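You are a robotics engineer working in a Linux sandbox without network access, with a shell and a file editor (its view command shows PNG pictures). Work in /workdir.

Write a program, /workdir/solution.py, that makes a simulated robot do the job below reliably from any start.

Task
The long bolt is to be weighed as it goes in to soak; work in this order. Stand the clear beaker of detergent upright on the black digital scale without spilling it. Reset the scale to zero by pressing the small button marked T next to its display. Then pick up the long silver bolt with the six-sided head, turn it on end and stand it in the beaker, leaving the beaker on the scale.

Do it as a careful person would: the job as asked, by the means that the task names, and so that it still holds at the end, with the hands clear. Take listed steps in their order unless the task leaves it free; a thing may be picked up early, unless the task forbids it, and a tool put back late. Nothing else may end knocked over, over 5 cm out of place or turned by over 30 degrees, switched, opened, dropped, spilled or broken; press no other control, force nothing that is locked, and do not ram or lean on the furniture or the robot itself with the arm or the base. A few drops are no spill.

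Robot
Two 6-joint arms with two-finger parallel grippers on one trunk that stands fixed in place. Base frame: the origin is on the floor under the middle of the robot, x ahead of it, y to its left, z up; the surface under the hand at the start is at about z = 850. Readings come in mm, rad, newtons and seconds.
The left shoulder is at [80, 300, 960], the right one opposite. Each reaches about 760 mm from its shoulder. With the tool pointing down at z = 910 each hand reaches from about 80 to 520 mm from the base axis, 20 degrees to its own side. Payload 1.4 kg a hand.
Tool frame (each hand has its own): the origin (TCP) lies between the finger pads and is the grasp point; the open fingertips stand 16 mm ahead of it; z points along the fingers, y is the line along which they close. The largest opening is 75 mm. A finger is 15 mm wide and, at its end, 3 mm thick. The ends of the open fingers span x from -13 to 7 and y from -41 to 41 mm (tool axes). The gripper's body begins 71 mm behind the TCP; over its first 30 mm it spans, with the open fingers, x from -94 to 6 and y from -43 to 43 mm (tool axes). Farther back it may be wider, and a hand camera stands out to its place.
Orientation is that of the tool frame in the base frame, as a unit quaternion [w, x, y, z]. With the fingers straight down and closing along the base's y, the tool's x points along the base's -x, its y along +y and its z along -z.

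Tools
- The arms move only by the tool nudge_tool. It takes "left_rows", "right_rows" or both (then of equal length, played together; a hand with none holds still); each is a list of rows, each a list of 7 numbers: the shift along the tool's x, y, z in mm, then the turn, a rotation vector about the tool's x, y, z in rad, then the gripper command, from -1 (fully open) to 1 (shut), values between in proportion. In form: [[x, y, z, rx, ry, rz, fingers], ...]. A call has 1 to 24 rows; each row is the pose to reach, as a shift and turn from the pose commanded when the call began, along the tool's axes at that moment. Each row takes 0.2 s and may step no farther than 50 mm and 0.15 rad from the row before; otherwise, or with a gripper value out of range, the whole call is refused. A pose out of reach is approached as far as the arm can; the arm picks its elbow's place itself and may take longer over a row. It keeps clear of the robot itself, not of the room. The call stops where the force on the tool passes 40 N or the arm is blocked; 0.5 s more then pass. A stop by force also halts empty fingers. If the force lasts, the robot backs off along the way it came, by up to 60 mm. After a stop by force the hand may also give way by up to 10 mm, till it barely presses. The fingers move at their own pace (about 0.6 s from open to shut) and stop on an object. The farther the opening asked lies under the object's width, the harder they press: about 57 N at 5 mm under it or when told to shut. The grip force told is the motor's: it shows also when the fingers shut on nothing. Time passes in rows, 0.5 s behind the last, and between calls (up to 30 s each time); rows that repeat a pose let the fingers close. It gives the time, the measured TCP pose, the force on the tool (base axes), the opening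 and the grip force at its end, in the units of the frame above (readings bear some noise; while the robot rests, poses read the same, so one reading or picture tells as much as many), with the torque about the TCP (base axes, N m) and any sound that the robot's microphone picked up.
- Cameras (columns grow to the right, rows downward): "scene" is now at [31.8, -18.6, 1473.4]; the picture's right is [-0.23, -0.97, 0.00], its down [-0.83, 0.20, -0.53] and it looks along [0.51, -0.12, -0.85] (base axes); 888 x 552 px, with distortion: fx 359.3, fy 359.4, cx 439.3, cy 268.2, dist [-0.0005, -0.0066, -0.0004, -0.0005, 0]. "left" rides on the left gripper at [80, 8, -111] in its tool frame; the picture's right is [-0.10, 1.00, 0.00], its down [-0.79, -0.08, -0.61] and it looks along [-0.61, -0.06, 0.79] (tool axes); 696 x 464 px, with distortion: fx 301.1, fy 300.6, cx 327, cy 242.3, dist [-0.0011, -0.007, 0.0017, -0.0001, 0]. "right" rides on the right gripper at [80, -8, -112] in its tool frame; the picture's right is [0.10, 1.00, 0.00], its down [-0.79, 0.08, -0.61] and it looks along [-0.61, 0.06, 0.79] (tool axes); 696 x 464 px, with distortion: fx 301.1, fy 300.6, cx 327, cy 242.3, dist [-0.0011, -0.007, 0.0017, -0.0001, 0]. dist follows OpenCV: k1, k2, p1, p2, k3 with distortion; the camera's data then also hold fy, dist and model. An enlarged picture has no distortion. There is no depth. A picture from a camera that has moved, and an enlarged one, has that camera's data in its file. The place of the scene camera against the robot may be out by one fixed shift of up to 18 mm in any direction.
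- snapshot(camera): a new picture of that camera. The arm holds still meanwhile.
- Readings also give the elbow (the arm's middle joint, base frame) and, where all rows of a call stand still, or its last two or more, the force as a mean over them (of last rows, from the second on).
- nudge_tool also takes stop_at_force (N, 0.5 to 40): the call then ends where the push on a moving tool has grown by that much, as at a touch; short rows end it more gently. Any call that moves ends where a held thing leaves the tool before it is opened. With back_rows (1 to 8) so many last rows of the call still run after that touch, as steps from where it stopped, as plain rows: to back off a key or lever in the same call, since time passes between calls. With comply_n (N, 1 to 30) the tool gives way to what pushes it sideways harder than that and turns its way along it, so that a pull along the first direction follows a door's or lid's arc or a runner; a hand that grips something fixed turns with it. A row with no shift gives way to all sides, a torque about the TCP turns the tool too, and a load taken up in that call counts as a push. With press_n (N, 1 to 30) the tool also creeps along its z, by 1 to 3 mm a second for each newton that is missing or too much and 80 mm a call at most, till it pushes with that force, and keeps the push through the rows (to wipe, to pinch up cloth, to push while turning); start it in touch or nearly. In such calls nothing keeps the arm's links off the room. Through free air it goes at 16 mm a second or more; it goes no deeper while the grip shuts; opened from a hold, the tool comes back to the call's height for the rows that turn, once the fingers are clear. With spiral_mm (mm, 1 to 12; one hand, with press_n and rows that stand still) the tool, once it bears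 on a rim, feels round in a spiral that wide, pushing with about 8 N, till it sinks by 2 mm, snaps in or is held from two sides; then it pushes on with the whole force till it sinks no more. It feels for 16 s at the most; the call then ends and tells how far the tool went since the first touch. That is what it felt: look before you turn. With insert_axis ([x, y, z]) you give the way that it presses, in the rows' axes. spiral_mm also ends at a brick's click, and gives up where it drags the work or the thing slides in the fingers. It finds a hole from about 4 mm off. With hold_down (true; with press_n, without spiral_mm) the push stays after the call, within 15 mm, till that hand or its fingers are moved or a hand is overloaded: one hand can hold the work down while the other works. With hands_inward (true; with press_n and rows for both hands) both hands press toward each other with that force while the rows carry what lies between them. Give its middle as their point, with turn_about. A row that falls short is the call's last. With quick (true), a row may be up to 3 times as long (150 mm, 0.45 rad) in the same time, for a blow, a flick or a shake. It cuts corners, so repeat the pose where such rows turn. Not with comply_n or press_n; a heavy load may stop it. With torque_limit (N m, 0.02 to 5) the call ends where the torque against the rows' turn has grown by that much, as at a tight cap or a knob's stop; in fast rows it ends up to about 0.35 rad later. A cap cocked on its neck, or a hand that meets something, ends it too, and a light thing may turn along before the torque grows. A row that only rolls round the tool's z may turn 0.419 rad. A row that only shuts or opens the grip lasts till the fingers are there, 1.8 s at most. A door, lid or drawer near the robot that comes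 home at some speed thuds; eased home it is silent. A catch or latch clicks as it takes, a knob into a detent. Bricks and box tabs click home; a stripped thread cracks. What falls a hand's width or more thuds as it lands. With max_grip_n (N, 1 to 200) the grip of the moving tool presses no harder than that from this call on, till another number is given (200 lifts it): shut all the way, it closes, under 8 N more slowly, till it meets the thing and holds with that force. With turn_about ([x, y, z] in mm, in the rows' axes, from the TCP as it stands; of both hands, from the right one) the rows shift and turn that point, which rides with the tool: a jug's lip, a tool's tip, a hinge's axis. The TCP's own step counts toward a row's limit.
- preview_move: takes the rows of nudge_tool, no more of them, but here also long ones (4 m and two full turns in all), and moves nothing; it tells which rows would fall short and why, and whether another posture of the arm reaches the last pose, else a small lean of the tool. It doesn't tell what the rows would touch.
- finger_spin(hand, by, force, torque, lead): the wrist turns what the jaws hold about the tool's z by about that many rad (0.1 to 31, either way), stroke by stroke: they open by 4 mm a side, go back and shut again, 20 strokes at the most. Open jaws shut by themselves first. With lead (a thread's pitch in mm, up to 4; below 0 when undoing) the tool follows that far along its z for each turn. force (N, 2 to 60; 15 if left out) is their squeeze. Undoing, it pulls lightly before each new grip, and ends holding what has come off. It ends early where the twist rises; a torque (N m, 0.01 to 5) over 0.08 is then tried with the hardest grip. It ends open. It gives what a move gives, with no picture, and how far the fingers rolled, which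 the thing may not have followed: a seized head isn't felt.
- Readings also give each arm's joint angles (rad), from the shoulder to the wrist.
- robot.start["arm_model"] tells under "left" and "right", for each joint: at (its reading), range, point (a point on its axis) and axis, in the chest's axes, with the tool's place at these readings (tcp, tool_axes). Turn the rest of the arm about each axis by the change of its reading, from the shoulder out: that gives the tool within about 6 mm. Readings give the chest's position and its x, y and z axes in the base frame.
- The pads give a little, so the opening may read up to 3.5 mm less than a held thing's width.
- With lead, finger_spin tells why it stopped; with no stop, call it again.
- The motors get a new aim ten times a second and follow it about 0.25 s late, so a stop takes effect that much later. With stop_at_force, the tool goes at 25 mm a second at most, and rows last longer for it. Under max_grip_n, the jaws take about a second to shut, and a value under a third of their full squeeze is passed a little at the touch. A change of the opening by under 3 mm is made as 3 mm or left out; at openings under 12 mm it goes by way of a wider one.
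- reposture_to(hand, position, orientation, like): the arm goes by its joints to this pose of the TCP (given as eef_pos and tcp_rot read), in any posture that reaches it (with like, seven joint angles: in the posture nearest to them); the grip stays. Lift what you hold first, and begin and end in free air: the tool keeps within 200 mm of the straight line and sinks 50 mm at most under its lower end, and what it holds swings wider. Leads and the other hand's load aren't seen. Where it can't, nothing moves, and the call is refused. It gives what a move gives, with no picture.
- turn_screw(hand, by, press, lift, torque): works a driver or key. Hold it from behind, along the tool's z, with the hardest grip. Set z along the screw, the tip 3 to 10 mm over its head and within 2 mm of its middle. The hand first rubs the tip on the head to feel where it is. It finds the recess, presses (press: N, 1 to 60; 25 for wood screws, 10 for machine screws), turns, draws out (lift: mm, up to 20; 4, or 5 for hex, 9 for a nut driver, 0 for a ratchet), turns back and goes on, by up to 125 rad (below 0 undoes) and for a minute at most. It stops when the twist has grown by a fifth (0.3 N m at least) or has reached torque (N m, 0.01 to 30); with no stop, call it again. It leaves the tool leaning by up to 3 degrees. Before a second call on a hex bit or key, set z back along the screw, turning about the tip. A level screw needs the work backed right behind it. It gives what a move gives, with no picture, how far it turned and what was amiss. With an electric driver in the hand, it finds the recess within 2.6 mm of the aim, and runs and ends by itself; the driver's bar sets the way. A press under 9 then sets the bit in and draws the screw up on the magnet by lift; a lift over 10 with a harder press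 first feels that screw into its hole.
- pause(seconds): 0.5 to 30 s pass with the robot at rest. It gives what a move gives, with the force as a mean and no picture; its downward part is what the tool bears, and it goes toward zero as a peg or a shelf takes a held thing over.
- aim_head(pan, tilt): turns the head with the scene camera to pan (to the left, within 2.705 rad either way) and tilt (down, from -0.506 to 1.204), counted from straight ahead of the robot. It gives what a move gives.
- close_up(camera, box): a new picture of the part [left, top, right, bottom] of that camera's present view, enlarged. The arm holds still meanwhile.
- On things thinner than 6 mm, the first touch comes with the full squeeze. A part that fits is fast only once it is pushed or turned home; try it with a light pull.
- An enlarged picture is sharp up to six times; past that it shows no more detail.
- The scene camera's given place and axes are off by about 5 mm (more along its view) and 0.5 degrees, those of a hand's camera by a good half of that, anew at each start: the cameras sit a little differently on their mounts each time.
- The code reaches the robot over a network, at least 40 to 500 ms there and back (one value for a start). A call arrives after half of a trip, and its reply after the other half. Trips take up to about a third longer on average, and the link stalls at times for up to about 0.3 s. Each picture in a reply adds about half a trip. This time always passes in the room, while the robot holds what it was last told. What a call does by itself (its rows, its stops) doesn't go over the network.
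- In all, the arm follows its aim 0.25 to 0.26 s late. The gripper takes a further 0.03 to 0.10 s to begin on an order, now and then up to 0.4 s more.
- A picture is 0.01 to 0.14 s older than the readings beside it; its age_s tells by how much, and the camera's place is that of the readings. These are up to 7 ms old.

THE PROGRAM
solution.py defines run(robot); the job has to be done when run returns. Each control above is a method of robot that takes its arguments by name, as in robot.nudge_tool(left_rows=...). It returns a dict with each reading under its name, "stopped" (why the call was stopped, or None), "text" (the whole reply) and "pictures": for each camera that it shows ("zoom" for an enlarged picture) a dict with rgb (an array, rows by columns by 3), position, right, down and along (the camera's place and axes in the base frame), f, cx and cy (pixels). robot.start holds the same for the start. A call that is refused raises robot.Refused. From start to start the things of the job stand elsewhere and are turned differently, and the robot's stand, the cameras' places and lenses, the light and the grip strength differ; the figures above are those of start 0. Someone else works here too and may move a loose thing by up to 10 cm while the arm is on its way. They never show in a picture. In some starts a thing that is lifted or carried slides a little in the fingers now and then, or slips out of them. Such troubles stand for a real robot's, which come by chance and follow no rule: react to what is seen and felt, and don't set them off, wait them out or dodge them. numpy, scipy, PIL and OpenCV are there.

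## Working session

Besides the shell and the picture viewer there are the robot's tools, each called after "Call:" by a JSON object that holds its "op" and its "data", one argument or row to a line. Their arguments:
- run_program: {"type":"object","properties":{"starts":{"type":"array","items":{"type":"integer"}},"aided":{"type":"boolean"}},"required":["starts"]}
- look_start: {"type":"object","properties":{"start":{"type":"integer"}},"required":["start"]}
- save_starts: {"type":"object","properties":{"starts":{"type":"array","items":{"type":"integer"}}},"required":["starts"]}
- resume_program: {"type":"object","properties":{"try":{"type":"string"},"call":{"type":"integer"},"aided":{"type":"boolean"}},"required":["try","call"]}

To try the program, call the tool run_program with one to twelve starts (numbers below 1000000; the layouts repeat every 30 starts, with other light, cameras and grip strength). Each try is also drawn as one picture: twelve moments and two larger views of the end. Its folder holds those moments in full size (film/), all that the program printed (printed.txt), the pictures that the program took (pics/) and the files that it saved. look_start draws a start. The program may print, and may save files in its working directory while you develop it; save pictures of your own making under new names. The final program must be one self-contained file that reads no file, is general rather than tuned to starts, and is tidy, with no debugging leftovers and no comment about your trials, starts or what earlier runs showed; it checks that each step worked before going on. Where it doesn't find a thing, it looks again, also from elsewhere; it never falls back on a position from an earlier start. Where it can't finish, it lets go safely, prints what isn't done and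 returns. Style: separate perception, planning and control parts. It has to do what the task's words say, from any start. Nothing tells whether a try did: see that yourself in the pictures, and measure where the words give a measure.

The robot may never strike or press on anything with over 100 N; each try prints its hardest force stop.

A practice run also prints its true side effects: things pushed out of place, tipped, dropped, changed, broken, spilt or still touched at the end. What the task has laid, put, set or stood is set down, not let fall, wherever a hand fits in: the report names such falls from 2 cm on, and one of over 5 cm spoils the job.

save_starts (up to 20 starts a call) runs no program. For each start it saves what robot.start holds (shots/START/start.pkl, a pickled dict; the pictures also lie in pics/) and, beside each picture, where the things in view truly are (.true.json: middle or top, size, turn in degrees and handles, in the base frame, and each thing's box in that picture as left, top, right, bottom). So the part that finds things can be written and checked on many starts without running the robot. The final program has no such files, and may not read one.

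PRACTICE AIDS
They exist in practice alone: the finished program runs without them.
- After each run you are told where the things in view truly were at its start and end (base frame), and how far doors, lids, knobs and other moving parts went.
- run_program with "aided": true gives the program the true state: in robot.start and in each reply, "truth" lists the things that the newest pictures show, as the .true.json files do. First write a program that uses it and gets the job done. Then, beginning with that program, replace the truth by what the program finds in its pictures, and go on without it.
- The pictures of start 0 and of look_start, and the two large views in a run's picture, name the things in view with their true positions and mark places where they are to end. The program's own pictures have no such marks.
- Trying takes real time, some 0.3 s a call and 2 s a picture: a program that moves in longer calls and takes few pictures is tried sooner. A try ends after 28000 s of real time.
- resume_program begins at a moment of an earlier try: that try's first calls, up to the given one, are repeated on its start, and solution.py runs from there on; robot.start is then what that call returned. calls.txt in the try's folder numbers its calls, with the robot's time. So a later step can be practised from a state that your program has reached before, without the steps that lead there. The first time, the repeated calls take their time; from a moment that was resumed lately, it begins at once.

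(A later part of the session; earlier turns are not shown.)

Call:
{"op": "run_program", "data": {
  "starts": [100,101,102,103,104,105,106,107,108,109],
  "aided": false
}}

```text
start 100: the program ran to its end; ended at 241 s after 185 calls; force stops 0; side effects: none; picture: runs/013_start100/film.png
truly, at the start (base frame, mm): cup of bath detergent middle [462.0, 28.0, 897.0], turned -93.0 degrees; small digital scale pan top [678.0, -30.0, 868.0], turned -90.0 degrees; small digital scale tare button middle [574.0, -85.0, 869.0], slid to -0.0 (shut 0.0, open 2.0); long hex bolt middle [518.0, -205.0, 856.0], turned -145.0 degrees; face gear middle [505.0, -360.0, 857.0], turned -90.0 degrees; ball bearing started in its seat middle [625.0, -400.0, 872.0], slid to 0.0 (shut 0.0, open 6.0); motor end shield middle [625.0, -400.0, 860.0], turned -90.0 degrees; scorched armature middle [420.0, -550.0, 871.0], turned -90.0 degrees; new armature middle [495.0, -550.0, 871.0], turned -90.0 degrees; grease brush middle [345.0, -570.0, 858.0], turned -90.0 degrees; crank gear in the case middle [664.0, 406.0, 917.0], turned to -0.0 degrees (shut 0.0, open 360.0); hammer gear case middle [720.0, 306.0, 894.0], turned -67.0 degrees; hammer plug middle [637.0, 566.0, 866.0], turned -60.0 degrees; small digital scale middle [660.0, -30.0, 859.0], turned -90.0 degrees; fuse test key middle [621.0, -606.0, 880.0], slid to -0.0 (shut 0.0, open 2.0); hammer armature middle [746.0, 459.0, 893.0], turned to -0.0 degrees (shut 0.0, open 360.0)
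truly, at the end (base frame, mm): cup of bath detergent middle [683.0, -29.0, 915.0], turned -108.0 degrees; small digital scale pan top [678.0, -30.0, 868.0], turned -90.0 degrees; small digital scale tare button middle [574.0, -85.0, 869.0], slid to -0.0 (shut 0.0, open 2.0); long hex bolt middle [679.0, -39.0, 927.0], turned 32.0 degrees; scorched armature middle [420.0, -550.0, 871.0], turned -90.0 degrees; face gear middle [505.0, -360.0, 857.0], turned -90.0 degrees; new armature middle [495.0, -550.0, 871.0], turned -90.0 degrees; grease brush middle [345.0, -570.0, 858.0], turned -90.0 degrees; crank gear in the case middle [664.0, 406.0, 917.0], turned to -0.0 degrees (shut 0.0, open 360.0); ball bearing started in its seat middle [625.0, -400.0, 872.0], slid to 0.0 (shut 0.0, open 6.0); motor end shield middle [625.0, -400.0, 860.0], turned -90.0 degrees; fuse test key middle [621.0, -606.0, 880.0], slid to -0.0 (shut 0.0, open 2.0); hammer plug middle [637.0, 566.0, 866.0], turned -60.0 degrees; hammer gear case middle [720.0, 306.0, 894.0], turned -67.0 degrees; press ram middle [790.0, -320.0, 1042.0], slid to 0.0 (shut 0.0, open 32.0)
truly, parts that move: small digital scale tare button slides from 0 (shut) to 2 (open) mm: -0 at the start, -0 to 1.6 on the way, -0 at the end; ball bearing started in its seat slides from 0 (shut) to 6 (open) mm: 0 at the start, 0 to 0 on the way, 0 at the end; crank gear in the case turns from 0 (shut) to 360 (open) degrees: -0 at the start, -0 to -0 on the way, -0 at the end; fuse test key slides from 0 (shut) to 2 (open) mm: -0 at the start, -0 to -0 on the way, -0 at the end; hammer armature turns from 0 (shut) to 360 (open) degrees: -0 at the start, -0 to -0 on the way, -0 at the end; press ram slides from 0 (shut)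 to 32 (open) mm: 0 at the start, 0 to 0 on the way, 0 at the end; armature tester switch turns from -9 (shut) to 9 (open) degrees: -9 at the start, -9 to -9 on the way, -9 at the end; bit case lid turns from 0 (shut) to 170 (open) degrees: -0 at the start, -0 to -0 on the way, -0 at the end

start 101: the program ran to its end; ended at 242 s after 209 calls; force stops 0; side effects: none; picture: runs/013_start101/film.png
truly, at the start (base frame, mm): cup of bath detergent middle [433.0, 189.0, 897.0], turned -67.0 degrees; small digital scale pan top [678.0, 20.0, 868.0], turned -90.0 degrees; small digital scale tare button middle [574.0, -35.0, 869.0], slid to -0.0 (shut 0.0, open 2.0); long hex bolt middle [480.0, 32.0, 856.0], turned -62.0 degrees; face gear middle [505.0, -310.0, 857.0], turned -90.0 degrees; scorched armature middle [420.0, -500.0, 871.0], turned -90.0 degrees; new armature middle [495.0, -500.0, 871.0], turned -90.0 degrees; ball bearing started in its seat middle [625.0, -350.0, 872.0], slid to 0.0 (shut 0.0, open 6.0); motor end shield middle [625.0, -350.0, 860.0], turned -90.0 degrees; grease brush middle [345.0, -520.0, 858.0], turned -90.0 degrees; hammer gear case middle [720.0, 356.0, 894.0], turned -67.0 degrees; fuse test key middle [621.0, -556.0, 880.0], slid to -0.0 (shut 0.0, open 2.0); small digital scale middle [660.0, 20.0, 859.0], turned -90.0 degrees; hammer plug middle [637.0, 616.0, 866.0], turned -60.0 degrees; hammer armature middle [746.0, 509.0, 893.0], turned to -0.0 degrees (shut 0.0, open 360.0); armature tester switch middle [729.0, -544.0, 885.0], turned to -9.0 degrees (shut -9.0, open 9.0)
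truly, at the end (base frame, mm): cup of bath detergent middle [675.0, 11.0, 915.0], turned -72.0 degrees; small digital scale pan top [678.0, 20.0, 868.0], turned -90.0 degrees; small digital scale tare button middle [574.0, -35.0, 869.0], slid to -0.0 (shut 0.0, open 2.0); long hex bolt middle [669.0, 9.0, 927.0], turned -25.0 degrees; scorched armature middle [420.0, -500.0, 871.0], turned -90.0 degrees; new armature middle [495.0, -500.0, 871.0], turned -90.0 degrees; grease brush middle [345.0, -520.0, 858.0], turned -90.0 degrees; face gear middle [505.0, -310.0, 857.0], turned -90.0 degrees; crank gear in the case middle [664.0, 456.0, 917.0], turned to -0.0 degrees (shut 0.0, open 360.0); ball bearing started in its seat middle [625.0, -350.0, 872.0], slid to 0.0 (shut 0.0, open 6.0); fuse test key middle [621.0, -556.0, 880.0], slid to -0.0 (shut 0.0, open 2.0); motor end shield middle [625.0, -350.0, 860.0], turned -90.0 degrees; hammer gear case middle [720.0, 356.0, 894.0], turned -67.0 degrees; cartridge fuse middle [610.0, -639.0, 855.0], turned -90.0 degrees; hammer plug middle [637.0, 616.0, 866.0], turned -60.0 degrees; cartridge fuse middle [640.0, -639.0, 855.0], turned -90.0 degrees
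truly, parts that move: small digital scale tare button slides from 0 (shut) to 2 (open) mm: -0 at the start, -0 to 1.5 on the way, -0 at the end; ball bearing started in its seat slides from 0 (shut) to 6 (open) mm: 0 at the start, 0 to 0 on the way, 0 at the end; fuse test key slides from 0 (shut) to 2 (open) mm: -0 at the start, -0 to -0 on the way, -0 at the end; hammer armature turns from 0 (shut) to 360 (open) degrees: -0 at the start, -0 to -0 on the way, -0 at the end; armature tester switch turns from -9 (shut) to 9 (open) degrees: -9 at the start, -9 to -9 on the way, -9 at the end; press ram slides from 0 (shut) to 32 (open) mm: 0 at the start, 0 to 0 on the way, 0 at the end; crank gear in the case turns from 0 (shut) to 360 (open) degrees: -0 at the start, -0 to -0 on the way, -0 at the end; bit case lid turns from 0 (shut) to 170 (open) degrees: -0 at the start, -0 to -0 on the way, -0 at the end
Looking again: stopped in row 7 (left hand): the held thing left the tool; the commanded pose is now the measured one.
Looking again: the bolt is no longer where it was.

start 102: the program ran to its end; ended at 394 s after 353 calls; force stops 0; side effects: none; picture: runs/013_start102/film.png
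truly, at the start (base frame, mm): cup of bath detergent middle [563.0, 130.0, 897.0], turned 94.0 degrees; small digital scale pan top [728.0, -80.0, 868.0], turned -90.0 degrees; small digital scale tare button middle [624.0, -135.0, 869.0], slid to -0.0 (shut 0.0, open 2.0); long hex bolt middle [524.0, -101.0, 856.0], turned -123.0 degrees; face gear middle [555.0, -410.0, 857.0], turned -90.0 degrees; scorched armature middle [470.0, -600.0, 871.0], turned -90.0 degrees; crank gear in the case middle [714.0, 356.0, 917.0], turned to -0.0 degrees (shut 0.0, open 360.0); new armature middle [545.0, -600.0, 871.0], turned -90.0 degrees; hammer gear case middle [770.0, 256.0, 894.0], turned -67.0 degrees; hammer plug middle [687.0, 516.0, 866.0], turned -60.0 degrees; small digital scale middle [710.0, -80.0, 859.0], turned -90.0 degrees; hammer armature middle [796.0, 409.0, 893.0], turned to -0.0 degrees (shut 0.0, open 360.0); fuse test key middle [671.0, -656.0, 880.0], slid to -0.0 (shut 0.0, open 2.0)
truly, at the end (base frame, mm): cup of bath detergent middle [714.0, -82.0, 915.0], turned 69.0 degrees; small digital scale pan top [728.0, -80.0, 868.0], turned -90.0 degrees; small digital scale tare button middle [624.0, -135.0, 869.0], slid to -0.0 (shut 0.0, open 2.0); long hex bolt middle [717.0, -77.0, 928.0], turned -107.0 degrees; face gear middle [555.0, -410.0, 857.0], turned -90.0 degrees; scorched armature middle [470.0, -600.0, 871.0], turned -90.0 degrees; grease brush middle [395.0, -620.0, 858.0], turned -90.0 degrees; new armature middle [545.0, -600.0, 871.0], turned -90.0 degrees; ball bearing started in its seat middle [675.0, -450.0, 872.0], slid to 0.0 (shut 0.0, open 6.0); crank gear in the case middle [714.0, 356.0, 917.0], turned to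 -0.0 degrees (shut 0.0, open 360.0); motor end shield middle [675.0, -450.0, 860.0], turned -90.0 degrees; hammer plug middle [687.0, 516.0, 866.0], turned -60.0 degrees
truly, parts that move: small digital scale tare button slides from 0 (shut) to 2 (open) mm: -0 at the start, -0 to 1.5 on the way, -0 at the end; crank gear in the case turns from 0 (shut) to 360 (open) degrees: -0 at the start, -0 to -0 on the way, -0 at the end; hammer armature turns from 0 (shut) to 360 (open) degrees: -0 at the start, -0 to -0 on the way, -0 at the end; fuse test key slides from 0 (shut) to 2 (open) mm: -0 at the start, -0 to -0 on the way, -0 at the end; press ram slides from 0 (shut) to 32 (open) mm: 0 at the start, 0 to 0 on the way, 0 at the end; ball bearing started in its seat slides from 0 (shut) to 6 (open) mm: 0 at the start, 0 to 0 on the way, 0 at the end; bit case lid turns from 0 (shut) to 170 (open) degrees: -0 at the start, -0 to -0 on the way, -0 at the end; press lever turns from 0 (shut) to 140 (open) degrees: -0 at the start, -0 to -0 on the way, -0 at the end
Looking again: stopped in row 7 (right hand): the held thing left the tool; the commanded pose is now the measured one.

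start 103: the program ran to its end; ended at 194 s after 143 calls; force stops 0; side effects: none; picture: runs/013_start103/film.png
truly, at the start (base frame, mm): cup of bath detergent middle [508.0, 208.0, 897.0], turned -72.0 degrees; small digital scale pan top [778.0, -30.0, 868.0], turned -90.0 degrees; small digital scale tare button middle [674.0, -85.0, 869.0], slid to -0.0 (shut 0.0, open 2.0); long hex bolt middle [468.0, -219.0, 856.0], turned 96.0 degrees; face gear middle [605.0, -360.0, 857.0], turned -90.0 degrees; scorched armature middle [520.0, -550.0, 871.0], turned -90.0 degrees; grease brush middle [445.0, -570.0, 858.0], turned -90.0 degrees; new armature middle [595.0, -550.0, 871.0], turned -90.0 degrees; ball bearing started in its seat middle [725.0, -400.0, 872.0], slid to 0.0 (shut 0.0, open 6.0); motor end shield middle [725.0, -400.0, 860.0], turned -90.0 degrees; fuse test key middle [721.0, -606.0, 880.0], slid to -0.0 (shut 0.0, open 2.0)
truly, at the end (base frame, mm): cup of bath detergent middle [745.0, -40.0, 915.0], turned -100.0 degrees; small digital scale pan top [778.0, -30.0, 868.0], turned -90.0 degrees; small digital scale tare button middle [674.0, -85.0, 869.0], slid to -0.0 (shut 0.0, open 2.0); long hex bolt middle [737.0, -41.0, 927.0], turned 31.0 degrees; scorched armature middle [520.0, -550.0, 871.0], turned -90.0 degrees; grease brush middle [445.0, -570.0, 858.0], turned -90.0 degrees; face gear middle [605.0, -360.0, 857.0], turned -90.0 degrees; new armature middle [595.0, -550.0, 871.0], turned -90.0 degrees; ball bearing started in its seat middle [725.0, -400.0, 872.0], slid to 0.0 (shut 0.0, open 6.0); crank gear in the case middle [764.0, 406.0, 917.0], turned to -0.0 degrees (shut 0.0, open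 360.0); motor end shield middle [725.0, -400.0, 860.0], turned -90.0 degrees
truly, parts that move: small digital scale tare button slides from 0 (shut) to 2 (open) mm: -0 at the start, -0 to -0 on the way, -0 at the end; ball bearing started in its seat slides from 0 (shut) to 6 (open) mm: 0 at the start, 0 to 0 on the way, 0 at the end; fuse test key slides from 0 (shut) to 2 (open) mm: -0 at the start, -0 to -0 on the way, -0 at the end; crank gear in the case turns from 0 (shut) to 360 (open) degrees: -0 at the start, -0 to -0 on the way, -0 at the end; press ram slides from 0 (shut) to 32 (open) mm: 0 at the start, 0 to 0 on the way, 0 at the end; hammer armature turns from 0 (shut) to 360 (open) degrees: -0 at the start, -0 to -0 on the way, -0 at the end; bit case lid turns from 0 (shut) to 170 (open) degrees: -0 at the start, -0 to -0 on the way, -0 at the end; press lever turns from 0 (shut) to 140 (open) degrees: -0 at the start, -0 to -0 on the way, -0 at the end

start 104: the program ran to its end; ended at 157 s after 135 calls; force stops 0; side effects: none; picture: runs/013_start104/film.png
truly, at the start (base frame, mm): cup of bath detergent middle [530.0, 154.0, 897.0], turned -173.0 degrees; small digital scale pan top [678.0, -30.0, 868.0], turned -90.0 degrees; small digital scale tare button middle [574.0, -85.0, 869.0], slid to -0.0 (shut 0.0, open 2.0); long hex bolt middle [456.0, -112.0, 856.0], turned 123.0 degrees; face gear middle [505.0, -360.0, 857.0], turned -90.0 degrees; scorched armature middle [420.0, -550.0, 871.0], turned -90.0 degrees; new armature middle [495.0, -550.0, 871.0], turned -90.0 degrees; grease brush middle [345.0, -570.0, 858.0], turned -90.0 degrees; hammer gear case middle [720.0, 306.0, 894.0], turned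 -67.0 degrees; hammer plug middle [637.0, 566.0, 866.0], turned -60.0 degrees; small digital scale middle [660.0, -30.0, 859.0], turned -90.0 degrees; hammer armature middle [746.0, 459.0, 893.0], turned to -0.0 degrees (shut 0.0, open 360.0); press ram middle [790.0, -320.0, 1042.0], slid to 0.0 (shut 0.0, open 32.0); armature tester switch middle [729.0, -594.0, 885.0], turned to -9.0 degrees (shut -9.0, open 9.0); flange screw middle [842.0, 344.0, 856.0], turned 94.0 degrees
truly, at the end (base frame, mm): cup of bath detergent middle [685.0, -22.0, 915.0], turned 178.0 degrees; small digital scale pan top [678.0, -30.0, 868.0], turned -90.0 degrees; small digital scale tare button middle [574.0, -85.0, 869.0], slid to -0.0 (shut 0.0, open 2.0); long hex bolt middle [676.0, -22.0, 927.0], turned 35.0 degrees; scorched armature middle [420.0, -550.0, 871.0], turned -90.0 degrees; face gear middle [505.0, -360.0, 857.0], turned -90.0 degrees; new armature middle [495.0, -550.0, 871.0], turned -90.0 degrees; grease brush middle [345.0, -570.0, 858.0], turned -90.0 degrees; crank gear in the case middle [664.0, 406.0, 917.0], turned to -0.0 degrees (shut 0.0, open 360.0); ball bearing started in its seat middle [625.0, -400.0, 872.0], slid to 0.0 (shut 0.0, open 6.0); motor end shield middle [625.0, -400.0, 860.0], turned -90.0 degrees; hammer plug middle [637.0, 566.0, 866.0], turned -60.0 degrees; fuse test key middle [621.0, -606.0, 880.0], slid to -0.0 (shut 0.0, open 2.0); hammer gear case middle [720.0, 306.0, 894.0], turned -67.0 degrees; press ram middle [790.0, -320.0, 1042.0], slid to 0.0 (shut 0.0, open 32.0); hammer armature middle [746.0, 459.0, 893.0], turned to -0.0 degrees (shut 0.0, open 360.0)
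truly, parts that move: small digital scale tare button slides from 0 (shut) to 2 (open) mm: -0 at the start, -0 to 0.6 on the way, -0 at the end; hammer armature turns from 0 (shut) to 360 (open) degrees: -0 at the start, -0 to -0 on the way, -0 at the end; press ram slides from 0 (shut) to 32 (open) mm: 0 at the start, 0 to 0 on the way, 0 at the end; armature tester switch turns from -9 (shut) to 9 (open) degrees: -9 at the start, -9 to -9 on the way, -9 at the end; ball bearing started in its seat slides from 0 (shut) to 6 (open) mm: 0 at the start, 0 to 0 on the way, 0 at the end; crank gear in the case turns from 0 (shut) to 360 (open) degrees: -0 at the start, -0 to -0 on the way, -0 at the end; fuse test key slides from 0 (shut) to 2 (open) mm: -0 at the start, -0 to -0 on the way, -0 at the end; press lever turns from 0 (shut) to 140 (open) degrees: -0 at the start, -0 to -0 on the way, -0 at the end

start 105: the program ran to its end; ended at 191 s after 149 calls; force stops 0; side effects: none; picture: runs/013_start105/film.png
truly, at the start (base frame, mm): cup of bath detergent middle [546.0, 142.0, 897.0], turned -85.0 degrees; small digital scale pan top [678.0, -130.0, 868.0], turned -90.0 degrees; small digital scale tare button middle [574.0, -185.0, 869.0], slid to -0.0 (shut 0.0, open 2.0); long hex bolt middle [401.0, -137.0, 856.0], turned 112.0 degrees; face gear middle [505.0, -460.0, 857.0], turned -90.0 degrees; crank gear in the case middle [664.0, 306.0, 917.0], turned to -0.0 degrees (shut 0.0, open 360.0); hammer plug middle [637.0, 466.0, 866.0], turned -60.0 degrees; ball bearing started in its seat middle [625.0, -500.0, 872.0], slid to 0.0 (shut 0.0, open 6.0); motor end shield middle [625.0, -500.0, 860.0], turned -90.0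 degrees; hammer gear case middle [720.0, 206.0, 894.0], turned -67.0 degrees; small digital scale middle [660.0, -130.0, 859.0], turned -90.0 degrees; hammer armature middle [746.0, 359.0, 893.0], turned to -0.0 degrees (shut 0.0, open 360.0); hammer cord middle [680.0, 626.0, 862.0]; press ram middle [790.0, -420.0, 1042.0], slid to 0.0 (shut 0.0, open 32.0); flange screw middle [842.0, 244.0, 856.0], turned 94.0 degrees
truly, at the end (base frame, mm): cup of bath detergent middle [681.0, -125.0, 915.0], turned -113.0 degrees; small digital scale pan top [678.0, -130.0, 868.0], turned -90.0 degrees; small digital scale tare button middle [574.0, -185.0, 869.0], slid to -0.0 (shut 0.0, open 2.0); long hex bolt middle [674.0, -128.0, 927.0], turned 25.0 degrees; face gear middle [505.0, -460.0, 857.0], turned -90.0 degrees; scorched armature middle [420.0, -650.0, 871.0], turned -90.0 degrees; crank gear in the case middle [664.0, 306.0, 917.0], turned to -0.0 degrees (shut 0.0, open 360.0); hammer plug middle [637.0, 466.0, 866.0], turned -60.0 degrees; ball bearing started in its seat middle [625.0, -500.0, 872.0], slid to 0.0 (shut 0.0, open 6.0); new armature middle [495.0, -650.0, 871.0], turned -90.0 degrees; grease brush middle [345.0, -670.0, 858.0], turned -90.0 degrees; motor end shield middle [625.0, -500.0, 860.0], turned -90.0 degrees; press ram middle [790.0, -420.0, 1042.0], slid to 0.0 (shut 0.0, open 32.0); hammer gear case middle [720.0, 206.0, 894.0], turned -67.0 degrees; hammer armature middle [746.0, 359.0, 893.0], turned to -0.0 degrees (shut 0.0, open 360.0)
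truly, parts that move: small digital scale tare button slides from 0 (shut) to 2 (open) mm: -0 at the start, -0 to 0.4 on the way, -0 at the end; crank gear in the case turns from 0 (shut) to 360 (open) degrees: -0 at the start, -0 to -0 on the way, -0 at the end; ball bearing started in its seat slides from 0 (shut) to 6 (open) mm: 0 at the start, 0 to 0 on the way, 0 at the end; hammer armature turns from 0 (shut) to 360 (open) degrees: -0 at the start, -0 to -0 on the way, -0 at the end; press ram slides from 0 (shut) to 32 (open) mm: 0 at the start, 0 to 0 on the way, 0 at the end; bit case lid turns from 0 (shut) to 170 (open) degrees: -0 at the start, -0 to -0 on the way, -0 at the end; press lever turns from 0 (shut) to 140 (open) degrees: -0 at the start, -0 to -0 on the way, -0 at the end
Looking again: the bolt is no longer where it was.

start 106: the program ran to its end; ended at 163 s after 145 calls; force stops 0; side effects: none; picture: runs/013_start106/film.png
truly, at the start (base frame, mm): cup of bath detergent middle [474.0, 52.0, 897.0], turned -2.0 degrees; small digital scale pan top [678.0, -30.0, 868.0], turned -90.0 degrees; small digital scale tare button middle [574.0, -85.0, 869.0], slid to -0.0 (shut 0.0, open 2.0); long hex bolt middle [360.0, -111.0, 856.0], turned -101.0 degrees; face gear middle [505.0, -360.0, 857.0], turned -90.0 degrees; motor end shield middle [625.0, -400.0, 860.0], turned -90.0 degrees; scorched armature middle [420.0, -550.0, 871.0], turned -90.0 degrees; new armature middle [495.0, -550.0, 871.0], turned -90.0 degrees; grease brush middle [345.0, -570.0, 858.0], turned -90.0 degrees; hammer gear case middle [720.0, 306.0, 894.0], turned -67.0 degrees; hammer plug middle [637.0, 566.0, 866.0], turned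 -60.0 degrees; fuse test key middle [621.0, -606.0, 880.0], slid to -0.0 (shut 0.0, open 2.0); small digital scale middle [660.0, -30.0, 859.0], turned -90.0 degrees; hammer armature middle [746.0, 459.0, 893.0], turned to -0.0 degrees (shut 0.0, open 360.0); press ram middle [790.0, -320.0, 1042.0], slid to 0.0 (shut 0.0, open 32.0); armature tester switch middle [729.0, -594.0, 885.0], turned to -9.0 degrees (shut -9.0, open 9.0)
truly, at the end (base frame, mm): cup of bath detergent middle [680.0, -32.0, 915.0], turned -20.0 degrees; small digital scale pan top [678.0, -30.0, 868.0], turned -90.0 degrees; small digital scale tare button middle [574.0, -85.0, 869.0], slid to -0.0 (shut 0.0, open 2.0); long hex bolt middle [686.0, -33.0, 934.0], turned -147.0 degrees; scorched armature middle [420.0, -550.0, 871.0], turned -90.0 degrees; face gear middle [505.0, -360.0, 857.0], turned -90.0 degrees; new armature middle [495.0, -550.0, 871.0], turned -90.0 degrees; grease brush middle [345.0, -570.0, 858.0], turned -90.0 degrees; crank gear in the case middle [664.0, 406.0, 917.0], turned to -0.0 degrees (shut 0.0, open 360.0); ball bearing started in its seat middle [625.0, -400.0, 872.0], slid to 0.0 (shut 0.0, open 6.0); motor end shield middle [625.0, -400.0, 860.0], turned -90.0 degrees; fuse test key middle [621.0, -606.0, 880.0], slid to -0.0 (shut 0.0, open 2.0); hammer plug middle [637.0, 566.0, 866.0], turned -60.0 degrees; hammer gear case middle [720.0, 306.0, 894.0], turned -67.0 degrees; press ram middle [790.0, -320.0, 1042.0], slid to 0.0 (shut 0.0, open 32.0)
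truly, parts that move: small digital scale tare button slides from 0 (shut) to 2 (open) mm: -0 at the start, -0 to 1.2 on the way, -0 at the end; fuse test key slides from 0 (shut) to 2 (open) mm: -0 at the start, -0 to -0 on the way, -0 at the end; hammer armature turns from 0 (shut) to 360 (open) degrees: -0 at the start, -0 to -0 on the way, -0 at the end; press ram slides from 0 (shut) to 32 (open) mm: 0 at the start, 0 to 0 on the way, 0 at the end; armature tester switch turns from -9 (shut) to 9 (open) degrees: -9 at the start, -9 to -9 on the way, -9 at the end; crank gear in the case turns from 0 (shut) to 360 (open) degrees: -0 at the start, -0 to -0 on the way, -0 at the end; ball bearing started in its seat slides from 0 (shut) to 6 (open) mm: 0 at the start, 0 to 0 on the way, 0 at the end; bit case lid turns from 0 (shut) to 170 (open) degrees: -0 at the start, -0 to -0 on the way, -0 at the end

start 107: the program ran to its end; ended at 209 s after 180 calls; force stops 0; side effects: none; picture: runs/013_start107/film.png
truly, at the start (base frame, mm): cup of bath detergent middle [448.0, 148.0, 897.0], turned 80.0 degrees; small digital scale pan top [678.0, -30.0, 868.0], turned -90.0 degrees; small digital scale tare button middle [574.0, -85.0, 869.0], slid to -0.0 (shut 0.0, open 2.0); long hex bolt middle [423.0, -257.0, 856.0], turned -168.0 degrees; face gear middle [505.0, -360.0, 857.0], turned -90.0 degrees; motor end shield middle [625.0, -400.0, 860.0], turned -90.0 degrees; scorched armature middle [420.0, -550.0, 871.0], turned -90.0 degrees; new armature middle [495.0, -550.0, 871.0], turned -90.0 degrees; grease brush middle [345.0, -570.0, 858.0], turned -90.0 degrees; hammer gear case middle [720.0, 306.0, 894.0], turned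 -67.0 degrees; hammer plug middle [637.0, 566.0, 866.0], turned -60.0 degrees; small digital scale middle [660.0, -30.0, 859.0], turned -90.0 degrees; fuse test key middle [621.0, -606.0, 880.0], slid to -0.0 (shut 0.0, open 2.0); hammer armature middle [746.0, 459.0, 893.0], turned to -0.0 degrees (shut 0.0, open 360.0); press ram middle [790.0, -320.0, 1042.0], slid to 0.0 (shut 0.0, open 32.0); armature tester switch middle [729.0, -594.0, 885.0], turned to -9.0 degrees (shut -9.0, open 9.0)
truly, at the end (base frame, mm): cup of bath detergent middle [675.0, -30.0, 915.0], turned 54.0 degrees; small digital scale pan top [678.0, -30.0, 868.0], turned -90.0 degrees; small digital scale tare button middle [574.0, -85.0, 869.0], slid to -0.0 (shut 0.0, open 2.0); long hex bolt middle [671.0, -32.0, 926.0], turned 27.0 degrees; scorched armature middle [420.0, -550.0, 871.0], turned -90.0 degrees; face gear middle [505.0, -360.0, 857.0], turned -90.0 degrees; new armature middle [495.0, -550.0, 871.0], turned -90.0 degrees; grease brush middle [345.0, -570.0, 858.0], turned -90.0 degrees; crank gear in the case middle [664.0, 406.0, 917.0], turned to -0.0 degrees (shut 0.0, open 360.0); ball bearing started in its seat middle [625.0, -400.0, 872.0], slid to 0.0 (shut 0.0, open 6.0); motor end shield middle [625.0, -400.0, 860.0], turned -90.0 degrees; hammer plug middle [637.0, 566.0, 866.0], turned -60.0 degrees; hammer gear case middle [720.0, 306.0, 894.0], turned -67.0 degrees; fuse test key middle [621.0, -606.0, 880.0], slid to -0.0 (shut 0.0, open 2.0); press ram middle [790.0, -320.0, 1042.0], slid to 0.0 (shut 0.0, open 32.0); hammer armature middle [746.0, 459.0, 893.0], turned to -0.0 degrees (shut 0.0, open 360.0)
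truly, parts that move: small digital scale tare button slides from 0 (shut) to 2 (open) mm: -0 at the start, -0 to 0.3 on the way, -0 at the end; fuse test key slides from 0 (shut) to 2 (open) mm: -0 at the start, -0 to -0 on the way, -0 at the end; hammer armature turns from 0 (shut) to 360 (open) degrees: -0 at the start, -0 to -0 on the way, -0 at the end; press ram slides from 0 (shut) to 32 (open) mm: 0 at the start, 0 to 0 on the way, 0 at the end; armature tester switch turns from -9 (shut) to 9 (open) degrees: -9 at the start, -9 to -9 on the way, -9 at the end; crank gear in the case turns from 0 (shut) to 360 (open) degrees: -0 at the start, -0 to -0 on the way, -0 at the end; ball bearing started in its seat slides from 0 (shut) to 6 (open) mm: 0 at the start, 0 to 0 on the way, 0 at the end; bit case lid turns from 0 (shut) to 170 (open) degrees: -0 at the start, -0 to -0 on the way, -0 at the end
Looking again: the bolt is no longer where it was.

start 108: the program ran to its end; ended at 246 s after 186 calls; force stops 0; side effects: none; picture: runs/013_start108/film.png
truly, at the start (base frame, mm): cup of bath detergent middle [436.0, 161.0, 897.0], turned -50.0 degrees; small digital scale pan top [728.0, -30.0, 868.0], turned -90.0 degrees; small digital scale tare button middle [624.0, -85.0, 869.0], slid to -0.0 (shut 0.0, open 2.0); long hex bolt middle [460.0, -62.0, 856.0], turned -123.0 degrees; face gear middle [555.0, -360.0, 857.0], turned -90.0 degrees; scorched armature middle [470.0, -550.0, 871.0], turned -90.0 degrees; grease brush middle [395.0, -570.0, 858.0], turned -90.0 degrees; new armature middle [545.0, -550.0, 871.0], turned -90.0 degrees; motor end shield middle [675.0, -400.0, 860.0], turned -90.0 degrees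; hammer gear case middle [770.0, 306.0, 894.0], turned -67.0 degrees; hammer plug middle [687.0, 566.0, 866.0], turned -60.0 degrees; fuse test key middle [671.0, -606.0, 880.0], slid to -0.0 (shut 0.0, open 2.0); small digital scale middle [710.0, -30.0, 859.0], turned -90.0 degrees; hammer armature middle [796.0, 459.0, 893.0], turned to -0.0 degrees (shut 0.0, open 360.0)
truly, at the end (base frame, mm): cup of bath detergent middle [715.0, -25.0, 915.0], turned -79.0 degrees; small digital scale pan top [728.0, -30.0, 868.0], turned -90.0 degrees; small digital scale tare button middle [624.0, -85.0, 869.0], slid to -0.0 (shut 0.0, open 2.0); long hex bolt middle [710.0, -28.0, 927.0], turned 34.0 degrees; scorched armature middle [470.0, -550.0, 871.0], turned -90.0 degrees; grease brush middle [395.0, -570.0, 858.0], turned -90.0 degrees; face gear middle [555.0, -360.0, 857.0], turned -90.0 degrees; new armature middle [545.0, -550.0, 871.0], turned -90.0 degrees; ball bearing started in its seat middle [675.0, -400.0, 872.0], slid to 0.0 (shut 0.0, open 6.0); crank gear in the case middle [714.0, 406.0, 917.0], turned to -0.0 degrees (shut 0.0, open 360.0); motor end shield middle [675.0, -400.0, 860.0], turned -90.0 degrees; fuse test key middle [671.0, -606.0, 880.0], slid to -0.0 (shut 0.0, open 2.0); hammer plug middle [687.0, 566.0, 866.0], turned -60.0 degrees
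truly, parts that move: small digital scale tare button slides from 0 (shut) to 2 (open) mm: -0 at the start, -0 to 1.4 on the way, -0 at the end; fuse test key slides from 0 (shut) to 2 (open) mm: -0 at the start, -0 to -0 on the way, -0 at the end; hammer armature turns from 0 (shut) to 360 (open) degrees: -0 at the start, -0 to -0 on the way, -0 at the end; press ram slides from 0 (shut) to 32 (open) mm: 0 at the start, 0 to 0 on the way, 0 at the end; ball bearing started in its seat slides from 0 (shut) to 6 (open) mm: 0 at the start, 0 to 0 on the way, 0 at the end; crank gear in the case turns from 0 (shut) to 360 (open) degrees: -0 at the start, -0 to -0 on the way, -0 at the end; bit case lid turns from 0 (shut) to 170 (open) degrees: -0 at the start, -0 to -0 on the way, -0 at the end; press lever turns from 0 (shut) to 140 (open) degrees: -0 at the start, -0 to -0 on the way, -0 at the end

start 109: the program ran to its end; ended at 182 s after 159 calls; force stops 0; side effects: none; picture: runs/013_start109/film.png
truly, at the start (base frame, mm): cup of bath detergent middle [462.0, 175.0, 897.0], turned -74.0 degrees; small digital scale pan top [678.0, -30.0, 868.0], turned -90.0 degrees; small digital scale tare button middle [574.0, -85.0, 869.0], slid to -0.0 (shut 0.0, open 2.0); long hex bolt middle [426.0, -123.0, 856.0], turned -171.0 degrees; face gear middle [505.0, -360.0, 857.0], turned -90.0 degrees; ball bearing started in its seat middle [625.0, -400.0, 872.0], slid to 0.0 (shut 0.0, open 6.0); motor end shield middle [625.0, -400.0, 860.0], turned -90.0 degrees; scorched armature middle [420.0, -550.0, 871.0], turned -90.0 degrees; new armature middle [495.0, -550.0, 871.0], turned -90.0 degrees; grease brush middle [345.0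, -570.0, 858.0], turned -90.0 degrees; hammer gear case middle [720.0, 306.0, 894.0], turned -67.0 degrees; hammer plug middle [637.0, 566.0, 866.0], turned -60.0 degrees; small digital scale middle [660.0, -30.0, 859.0], turned -90.0 degrees; fuse test key middle [621.0, -606.0, 880.0], slid to -0.0 (shut 0.0, open 2.0); hammer armature middle [746.0, 459.0, 893.0], turned to -0.0 degrees (shut 0.0, open 360.0); press ram middle [790.0, -320.0, 1042.0], slid to 0.0 (shut 0.0, open 32.0)
truly, at the end (base frame, mm): cup of bath detergent middle [673.0, -27.0, 915.0], turned -100.0 degrees; small digital scale pan top [678.0, -30.0, 868.0], turned -90.0 degrees; small digital scale tare button middle [574.0, -85.0, 869.0], slid to -0.0 (shut 0.0, open 2.0); long hex bolt middle [673.0, -22.0, 928.0], turned -139.0 degrees; scorched armature middle [420.0, -550.0, 871.0], turned -90.0 degrees; face gear middle [505.0, -360.0, 857.0], turned -90.0 degrees; grease brush middle [345.0, -570.0, 858.0], turned -90.0 degrees; new armature middle [495.0, -550.0, 871.0], turned -90.0 degrees; crank gear in the case middle [664.0, 406.0, 917.0], turned to -0.0 degrees (shut 0.0, open 360.0); ball bearing started in its seat middle [625.0, -400.0, 872.0], slid to 0.0 (shut 0.0, open 6.0); motor end shield middle [625.0, -400.0, 860.0], turned -90.0 degrees; hammer plug middle [637.0, 566.0, 866.0], turned -60.0 degrees; hammer gear case middle [720.0, 306.0, 894.0], turned -67.0 degrees; fuse test key middle [621.0, -606.0, 880.0], slid to -0.0 (shut 0.0, open 2.0); hammer armature middle [746.0, 459.0, 893.0], turned to -0.0 degrees (shut 0.0, open 360.0); press ram middle [790.0, -320.0, 1042.0], slid to 0.0 (shut 0.0, open 32.0)
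truly, parts that move: small digital scale tare button slides from 0 (shut) to 2 (open) mm: -0 at the start, -0 to 0.5 on the way, -0 at the end; ball bearing started in its seat slides from 0 (shut) to 6 (open) mm: 0 at the start, 0 to 0 on the way, 0 at the end; fuse test key slides from 0 (shut) to 2 (open) mm: -0 at the start, -0 to -0 on the way, -0 at the end; hammer armature turns from 0 (shut) to 360 (open) degrees: -0 at the start, -0 to -0 on the way, -0 at the end; press ram slides from 0 (shut) to 32 (open) mm: 0 at the start, 0 to 0 on the way, 0 at the end; armature tester switch turns from -9 (shut) to 9 (open) degrees: -9 at the start, -9 to -9 on the way, -9 at the end; crank gear in the case turns from 0 (shut) to 360 (open) degrees: -0 at the start, -0 to -0 on the way, -0 at the end; press lever turns from 0 (shut) to 140 (open) degrees: -0 at the start, -0 to -0 on the way, -0 at the end
Looking again: the bolt is no longer where it was.
```

```bash
cd /workdir && ls runs/013_start102 runs/013_start102/film; ls runs/013_start102/pics | tail -12; tail -8 runs/013_start102/calls.txt | cut -c1-200
```

```text
runs/013_start102:
calls.txt
film
film.png
pics
printed.txt
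solution.py

runs/013_start102/film:
00_0s.png
01_20s.png
02_46s.png
03_65s.png
04_92s.png
05_115s.png
06_145s.png
07_183s.png
08_227s.png
09_262s.png
10_324s.png
11_394s.png
351_right.json
351_right.png
369_zoom.json
369_zoom.png
388_zoom.json
388_zoom.png
389_zoom.json
389_zoom.png
390_zoom.json
390_zoom.png
391_zoom.json
391_zoom.png
346 387.4 s nudge_tool
347 389.2 s nudge_tool
348 392.6 s nudge_tool
349 393.4 s nudge_tool
350 393.5 s close_up
351 393.7 s close_up
352 393.9 s close_up
353 394.1 s close_up
```

View /workdir/runs/013_start102/film.png

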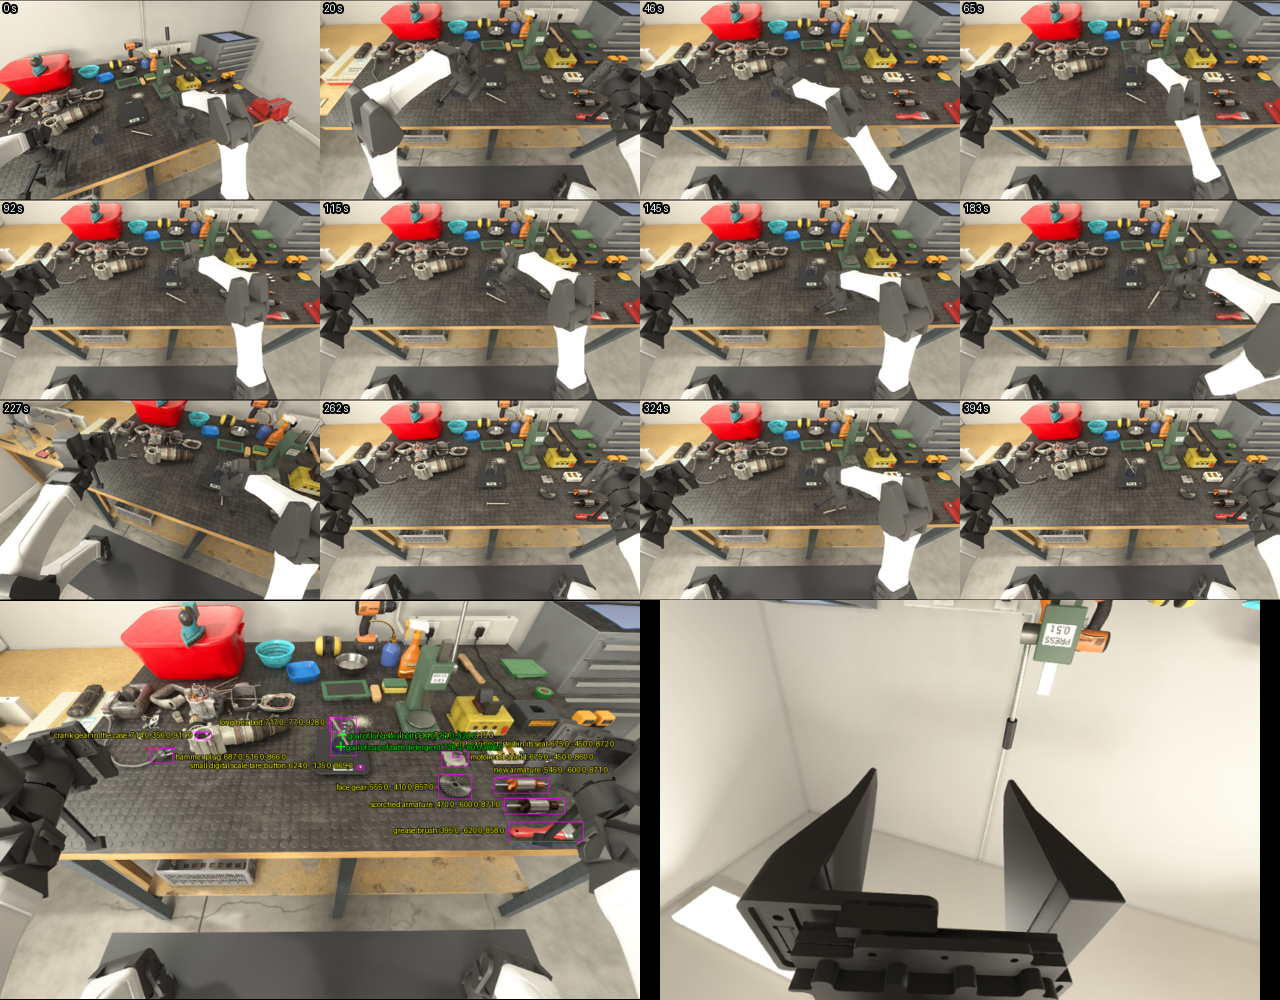

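```bash
cd /workdir && cat > dev/ends.py <<'EOF'
import sys, glob, os
from PIL import Image, ImageDraw
runs = sorted(glob.glob('/workdir/runs/' + sys.argv[1]))
W, H = 300, 187
cols = 4
rows = (len(runs) * 2 + cols - 1) // cols
sheet = Image.new('RGB', (W * cols, H * rows))
for i, r in enumerate(runs):
    z = sorted(glob.glob(r + '/pics/*_zoom.png'), key=lambda p: int(os.path.basename(p).split('_')[0]))
    for j, p in enumerate((z[-4], z[-1])):
        im = Image.open(p).convert('RGB').resize((W, H), Image.LANCZOS)
        ImageDraw.Draw(im).text((3, 3), os.path.basename(r), fill='yellow')
        k = 2 * i + j
        sheet.paste(im, (W * (k % cols), H * (k // cols)))
sheet.save('/workdir/view/ends.png')
EOF
python dev/ends.py '013*'; grep -v nudge_tool runs/013_start102/calls.txt | tr '\n' ';' | cut -c1-2500
```

```text
8 14.6 s aim_head;9 14.7 s snapshot;10 14.8 s close_up;11 15.2 s close_up;12 15.6 s close_up;13 15.8 s close_up;15 19.8 s snapshot;16 20.1 s close_up;18 24.1 s close_up;19 24.3 s close_up;21 28.0 s snapshot;22 28.4 s close_up;24 32.3 s close_up;25 32.5 s close_up;26 32.7 s close_up;29 37.7 s close_up;35 43.1 s close_up;42 53.0 s close_up;45 56.5 s close_up;48 60.7 s close_up;50 64.0 s close_up;66 80.8 s close_up;67 81.3 s close_up;68 81.5 s close_up;73 92.5 s close_up;75 94.0 s close_up;85 103.1 s close_up;87 106.9 s close_up;88 107.1 s close_up;89 107.4 s close_up;90 107.5 s close_up;91 108.6 s close_up;92 108.8 s close_up;96 115.7 s snapshot;99 118.4 s snapshot;135 157.3 s close_up;136 157.6 s close_up;137 157.7 s close_up;138 157.9 s close_up;139 158.9 s close_up;142 164.7 s snapshot;145 167.1 s snapshot;162 186.1 s close_up;180 211.1 s close_up;181 211.2 s close_up;182 211.4 s close_up;183 211.6 s close_up;184 212.0 s close_up;185 213.1 s close_up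;186 213.2 s close_up;187 213.4 s close_up;188 213.6 s close_up;189 213.7 s close_up;190 213.9 s close_up;191 215.3 s aim_head;192 215.4 s snapshot;193 215.5 s close_up;194 216.5 s close_up;195 216.6 s close_up;196 216.8 s close_up;198 221.6 s snapshot;202 224.8 s snapshot;235 262.3 s aim_head;236 262.4 s snapshot;237 262.5 s close_up;238 262.7 s close_up;239 262.9 s close_up;240 263.1 s close_up;241 263.9 s close_up;245 270.7 s snapshot;248 273.2 s snapshot;262 291.3 s close_up;263 291.5 s close_up;264 291.7 s close_up;265 291.8 s close_up;266 292.7 s close_up;267 292.9 s close_up;271 300.7 s snapshot;274 303.1 s snapshot;306 340.2 s close_up;307 340.4 s close_up;308 340.6 s close_up;309 340.8 s close_up;310 341.8 s close_up;313 347.5 s snapshot;315 349.1 s snapshot;332 368.3 s close_up;350 393.5 s close_up;351 393.7 s close_up;352 393.9 s close_up;353 394.1 s close_up;
```

View /workdir/view/ends.png

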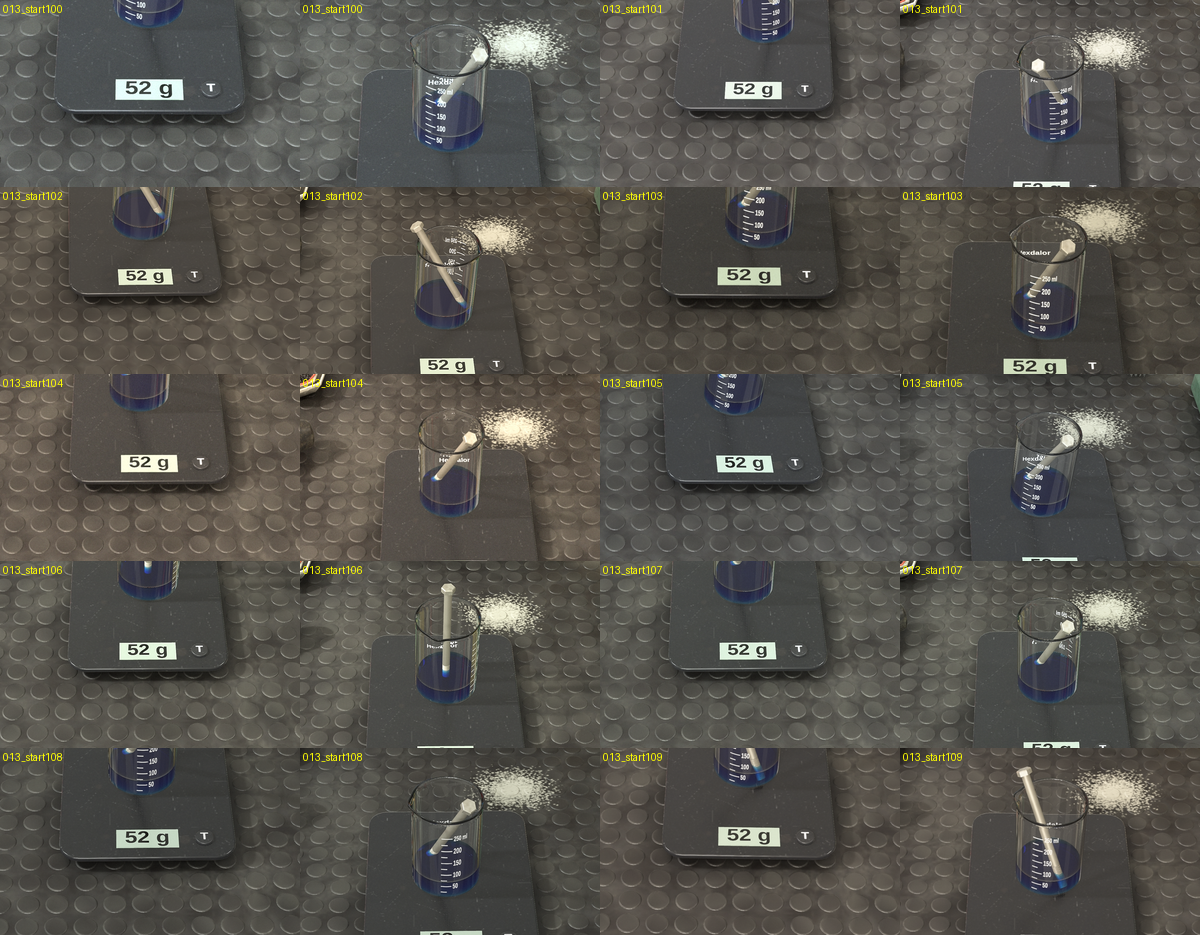

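```bash
cd /workdir && ls runs/013_start102/pics | grep png | tr '\n' ' '; cat runs/013_start102/printed.txt; sed -n '140,182p' runs/013_start102/calls.txt | tr '\n' ';'
```

```text
000_left.png 000_right.png 000_scene.png 011_scene.png 012_zoom.png 013_zoom.png 014_zoom.png 015_zoom.png 018_left.png 019_zoom.png 021_zoom.png 022_zoom.png 025_right.png 026_zoom.png 028_zoom.png 029_zoom.png 030_zoom.png 034_zoom.png 041_zoom.png 050_zoom.png 053_zoom.png 057_zoom.png 059_zoom.png 078_zoom.png 079_zoom.png 080_zoom.png 087_zoom.png 089_zoom.png 101_zoom.png 103_zoom.png 104_zoom.png 105_zoom.png 106_zoom.png 107_zoom.png 109_zoom.png 114_right.png 117_right.png 158_zoom.png 159_zoom.png 160_zoom.png 161_zoom.png 162_zoom.png 166_right.png 169_right.png 188_zoom.png 208_zoom.png 209_zoom.png 210_zoom.png 211_zoom.png 212_zoom.png 213_zoom.png 214_zoom.png 215_zoom.png 216_zoom.png 217_zoom.png 218_zoom.png 220_scene.png 221_zoom.png 222_zoom.png 223_zoom.png 224_zoom.png 226_right.png 230_right.png 267_scene.png 268_zoom.png 269_zoom.png 270_zoom.png 271_zoom.png 272_zoom.png 276_right.png 279_right.png 295_zoom.png 296_zoom.png 297_zoom.png 298_zoom.png 299_zoom.png 300_zoom.png 304_right.png 307_right.png 341_zoom.png 342_zoom.png 343_zoom.png 344_zoom.png 345_zoom.png 349_right.png 351_right.png 369_zoom.png 388_zoom.png 389_zoom.png 390_zoom.png 391_zoom.png Looking again: stopped in row 7 (right hand): the held thing left the tool; the commanded pose is now the measured one.
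140 161.8 s nudge_tool;141 164.6 s nudge_tool;142 164.7 s snapshot;143 166.2 s nudge_tool;144 167.0 s nudge_tool;145 167.1 s snapshot;146 168.0 s nudge_tool;147 168.8 s nudge_tool;148 169.6 s nudge_tool;149 170.3 s nudge_tool;150 171.1 s nudge_tool;151 171.9 s nudge_tool;152 172.7 s nudge_tool;153 173.5 s nudge_tool;154 174.3 s nudge_tool;155 175.1 s nudge_tool;156 175.8 s nudge_tool;157 176.7 s nudge_tool;158 177.8 s nudge_tool;159 179.8 s nudge_tool;160 183.0 s nudge_tool;161 186.0 s nudge_tool;162 186.1 s close_up;163 189.4 s nudge_tool;164 191.0 s nudge_tool;165 194.0 s nudge_tool;166 194.8 s nudge_tool;167 195.6 s nudge_tool;168 196.3 s nudge_tool;169 197.1 s nudge_tool;170 197.9 s nudge_tool;171 198.7 s nudge_tool;172 199.5 s nudge_tool;173 200.3 s nudge_tool;174 201.4 s nudge_tool;175 203.6 s nudge_tool;176 205.2 s nudge_tool;177 207.0 s nudge_tool;178 210.2 s nudge_tool;179 211.0 s nudge_tool;180 211.1 s close_up;181 211.2 s close_up;182 211.4 s close_up;
```

```bash
cd /workdir && cat > dev/sheet2.py <<'EOF'
import sys, os
from PIL import Image, ImageDraw
run, names = sys.argv[1], sys.argv[2:]
W, H, cols = 444, 290, 3
sheet = Image.new('RGB', (W * cols, H * ((len(names) + cols - 1) // cols)))
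for k, n in enumerate(names):
    im = Image.open(f'/workdir/runs/{run}/pics/{n}.png').convert('RGB'); im.thumbnail((W, H), Image.LANCZOS)
    ImageDraw.Draw(im).text((3, 3), n, fill='yellow'); sheet.paste(im, (W * (k % cols), H * (k // cols)))
sheet.save('/workdir/view/sheet.png')
EOF
python dev/sheet2.py 013_start102 169_right 188_zoom 208_zoom 209_zoom 211_zoom 223_zoom 226_right 271_zoom 299_zoom
```

```text
(no output)
```

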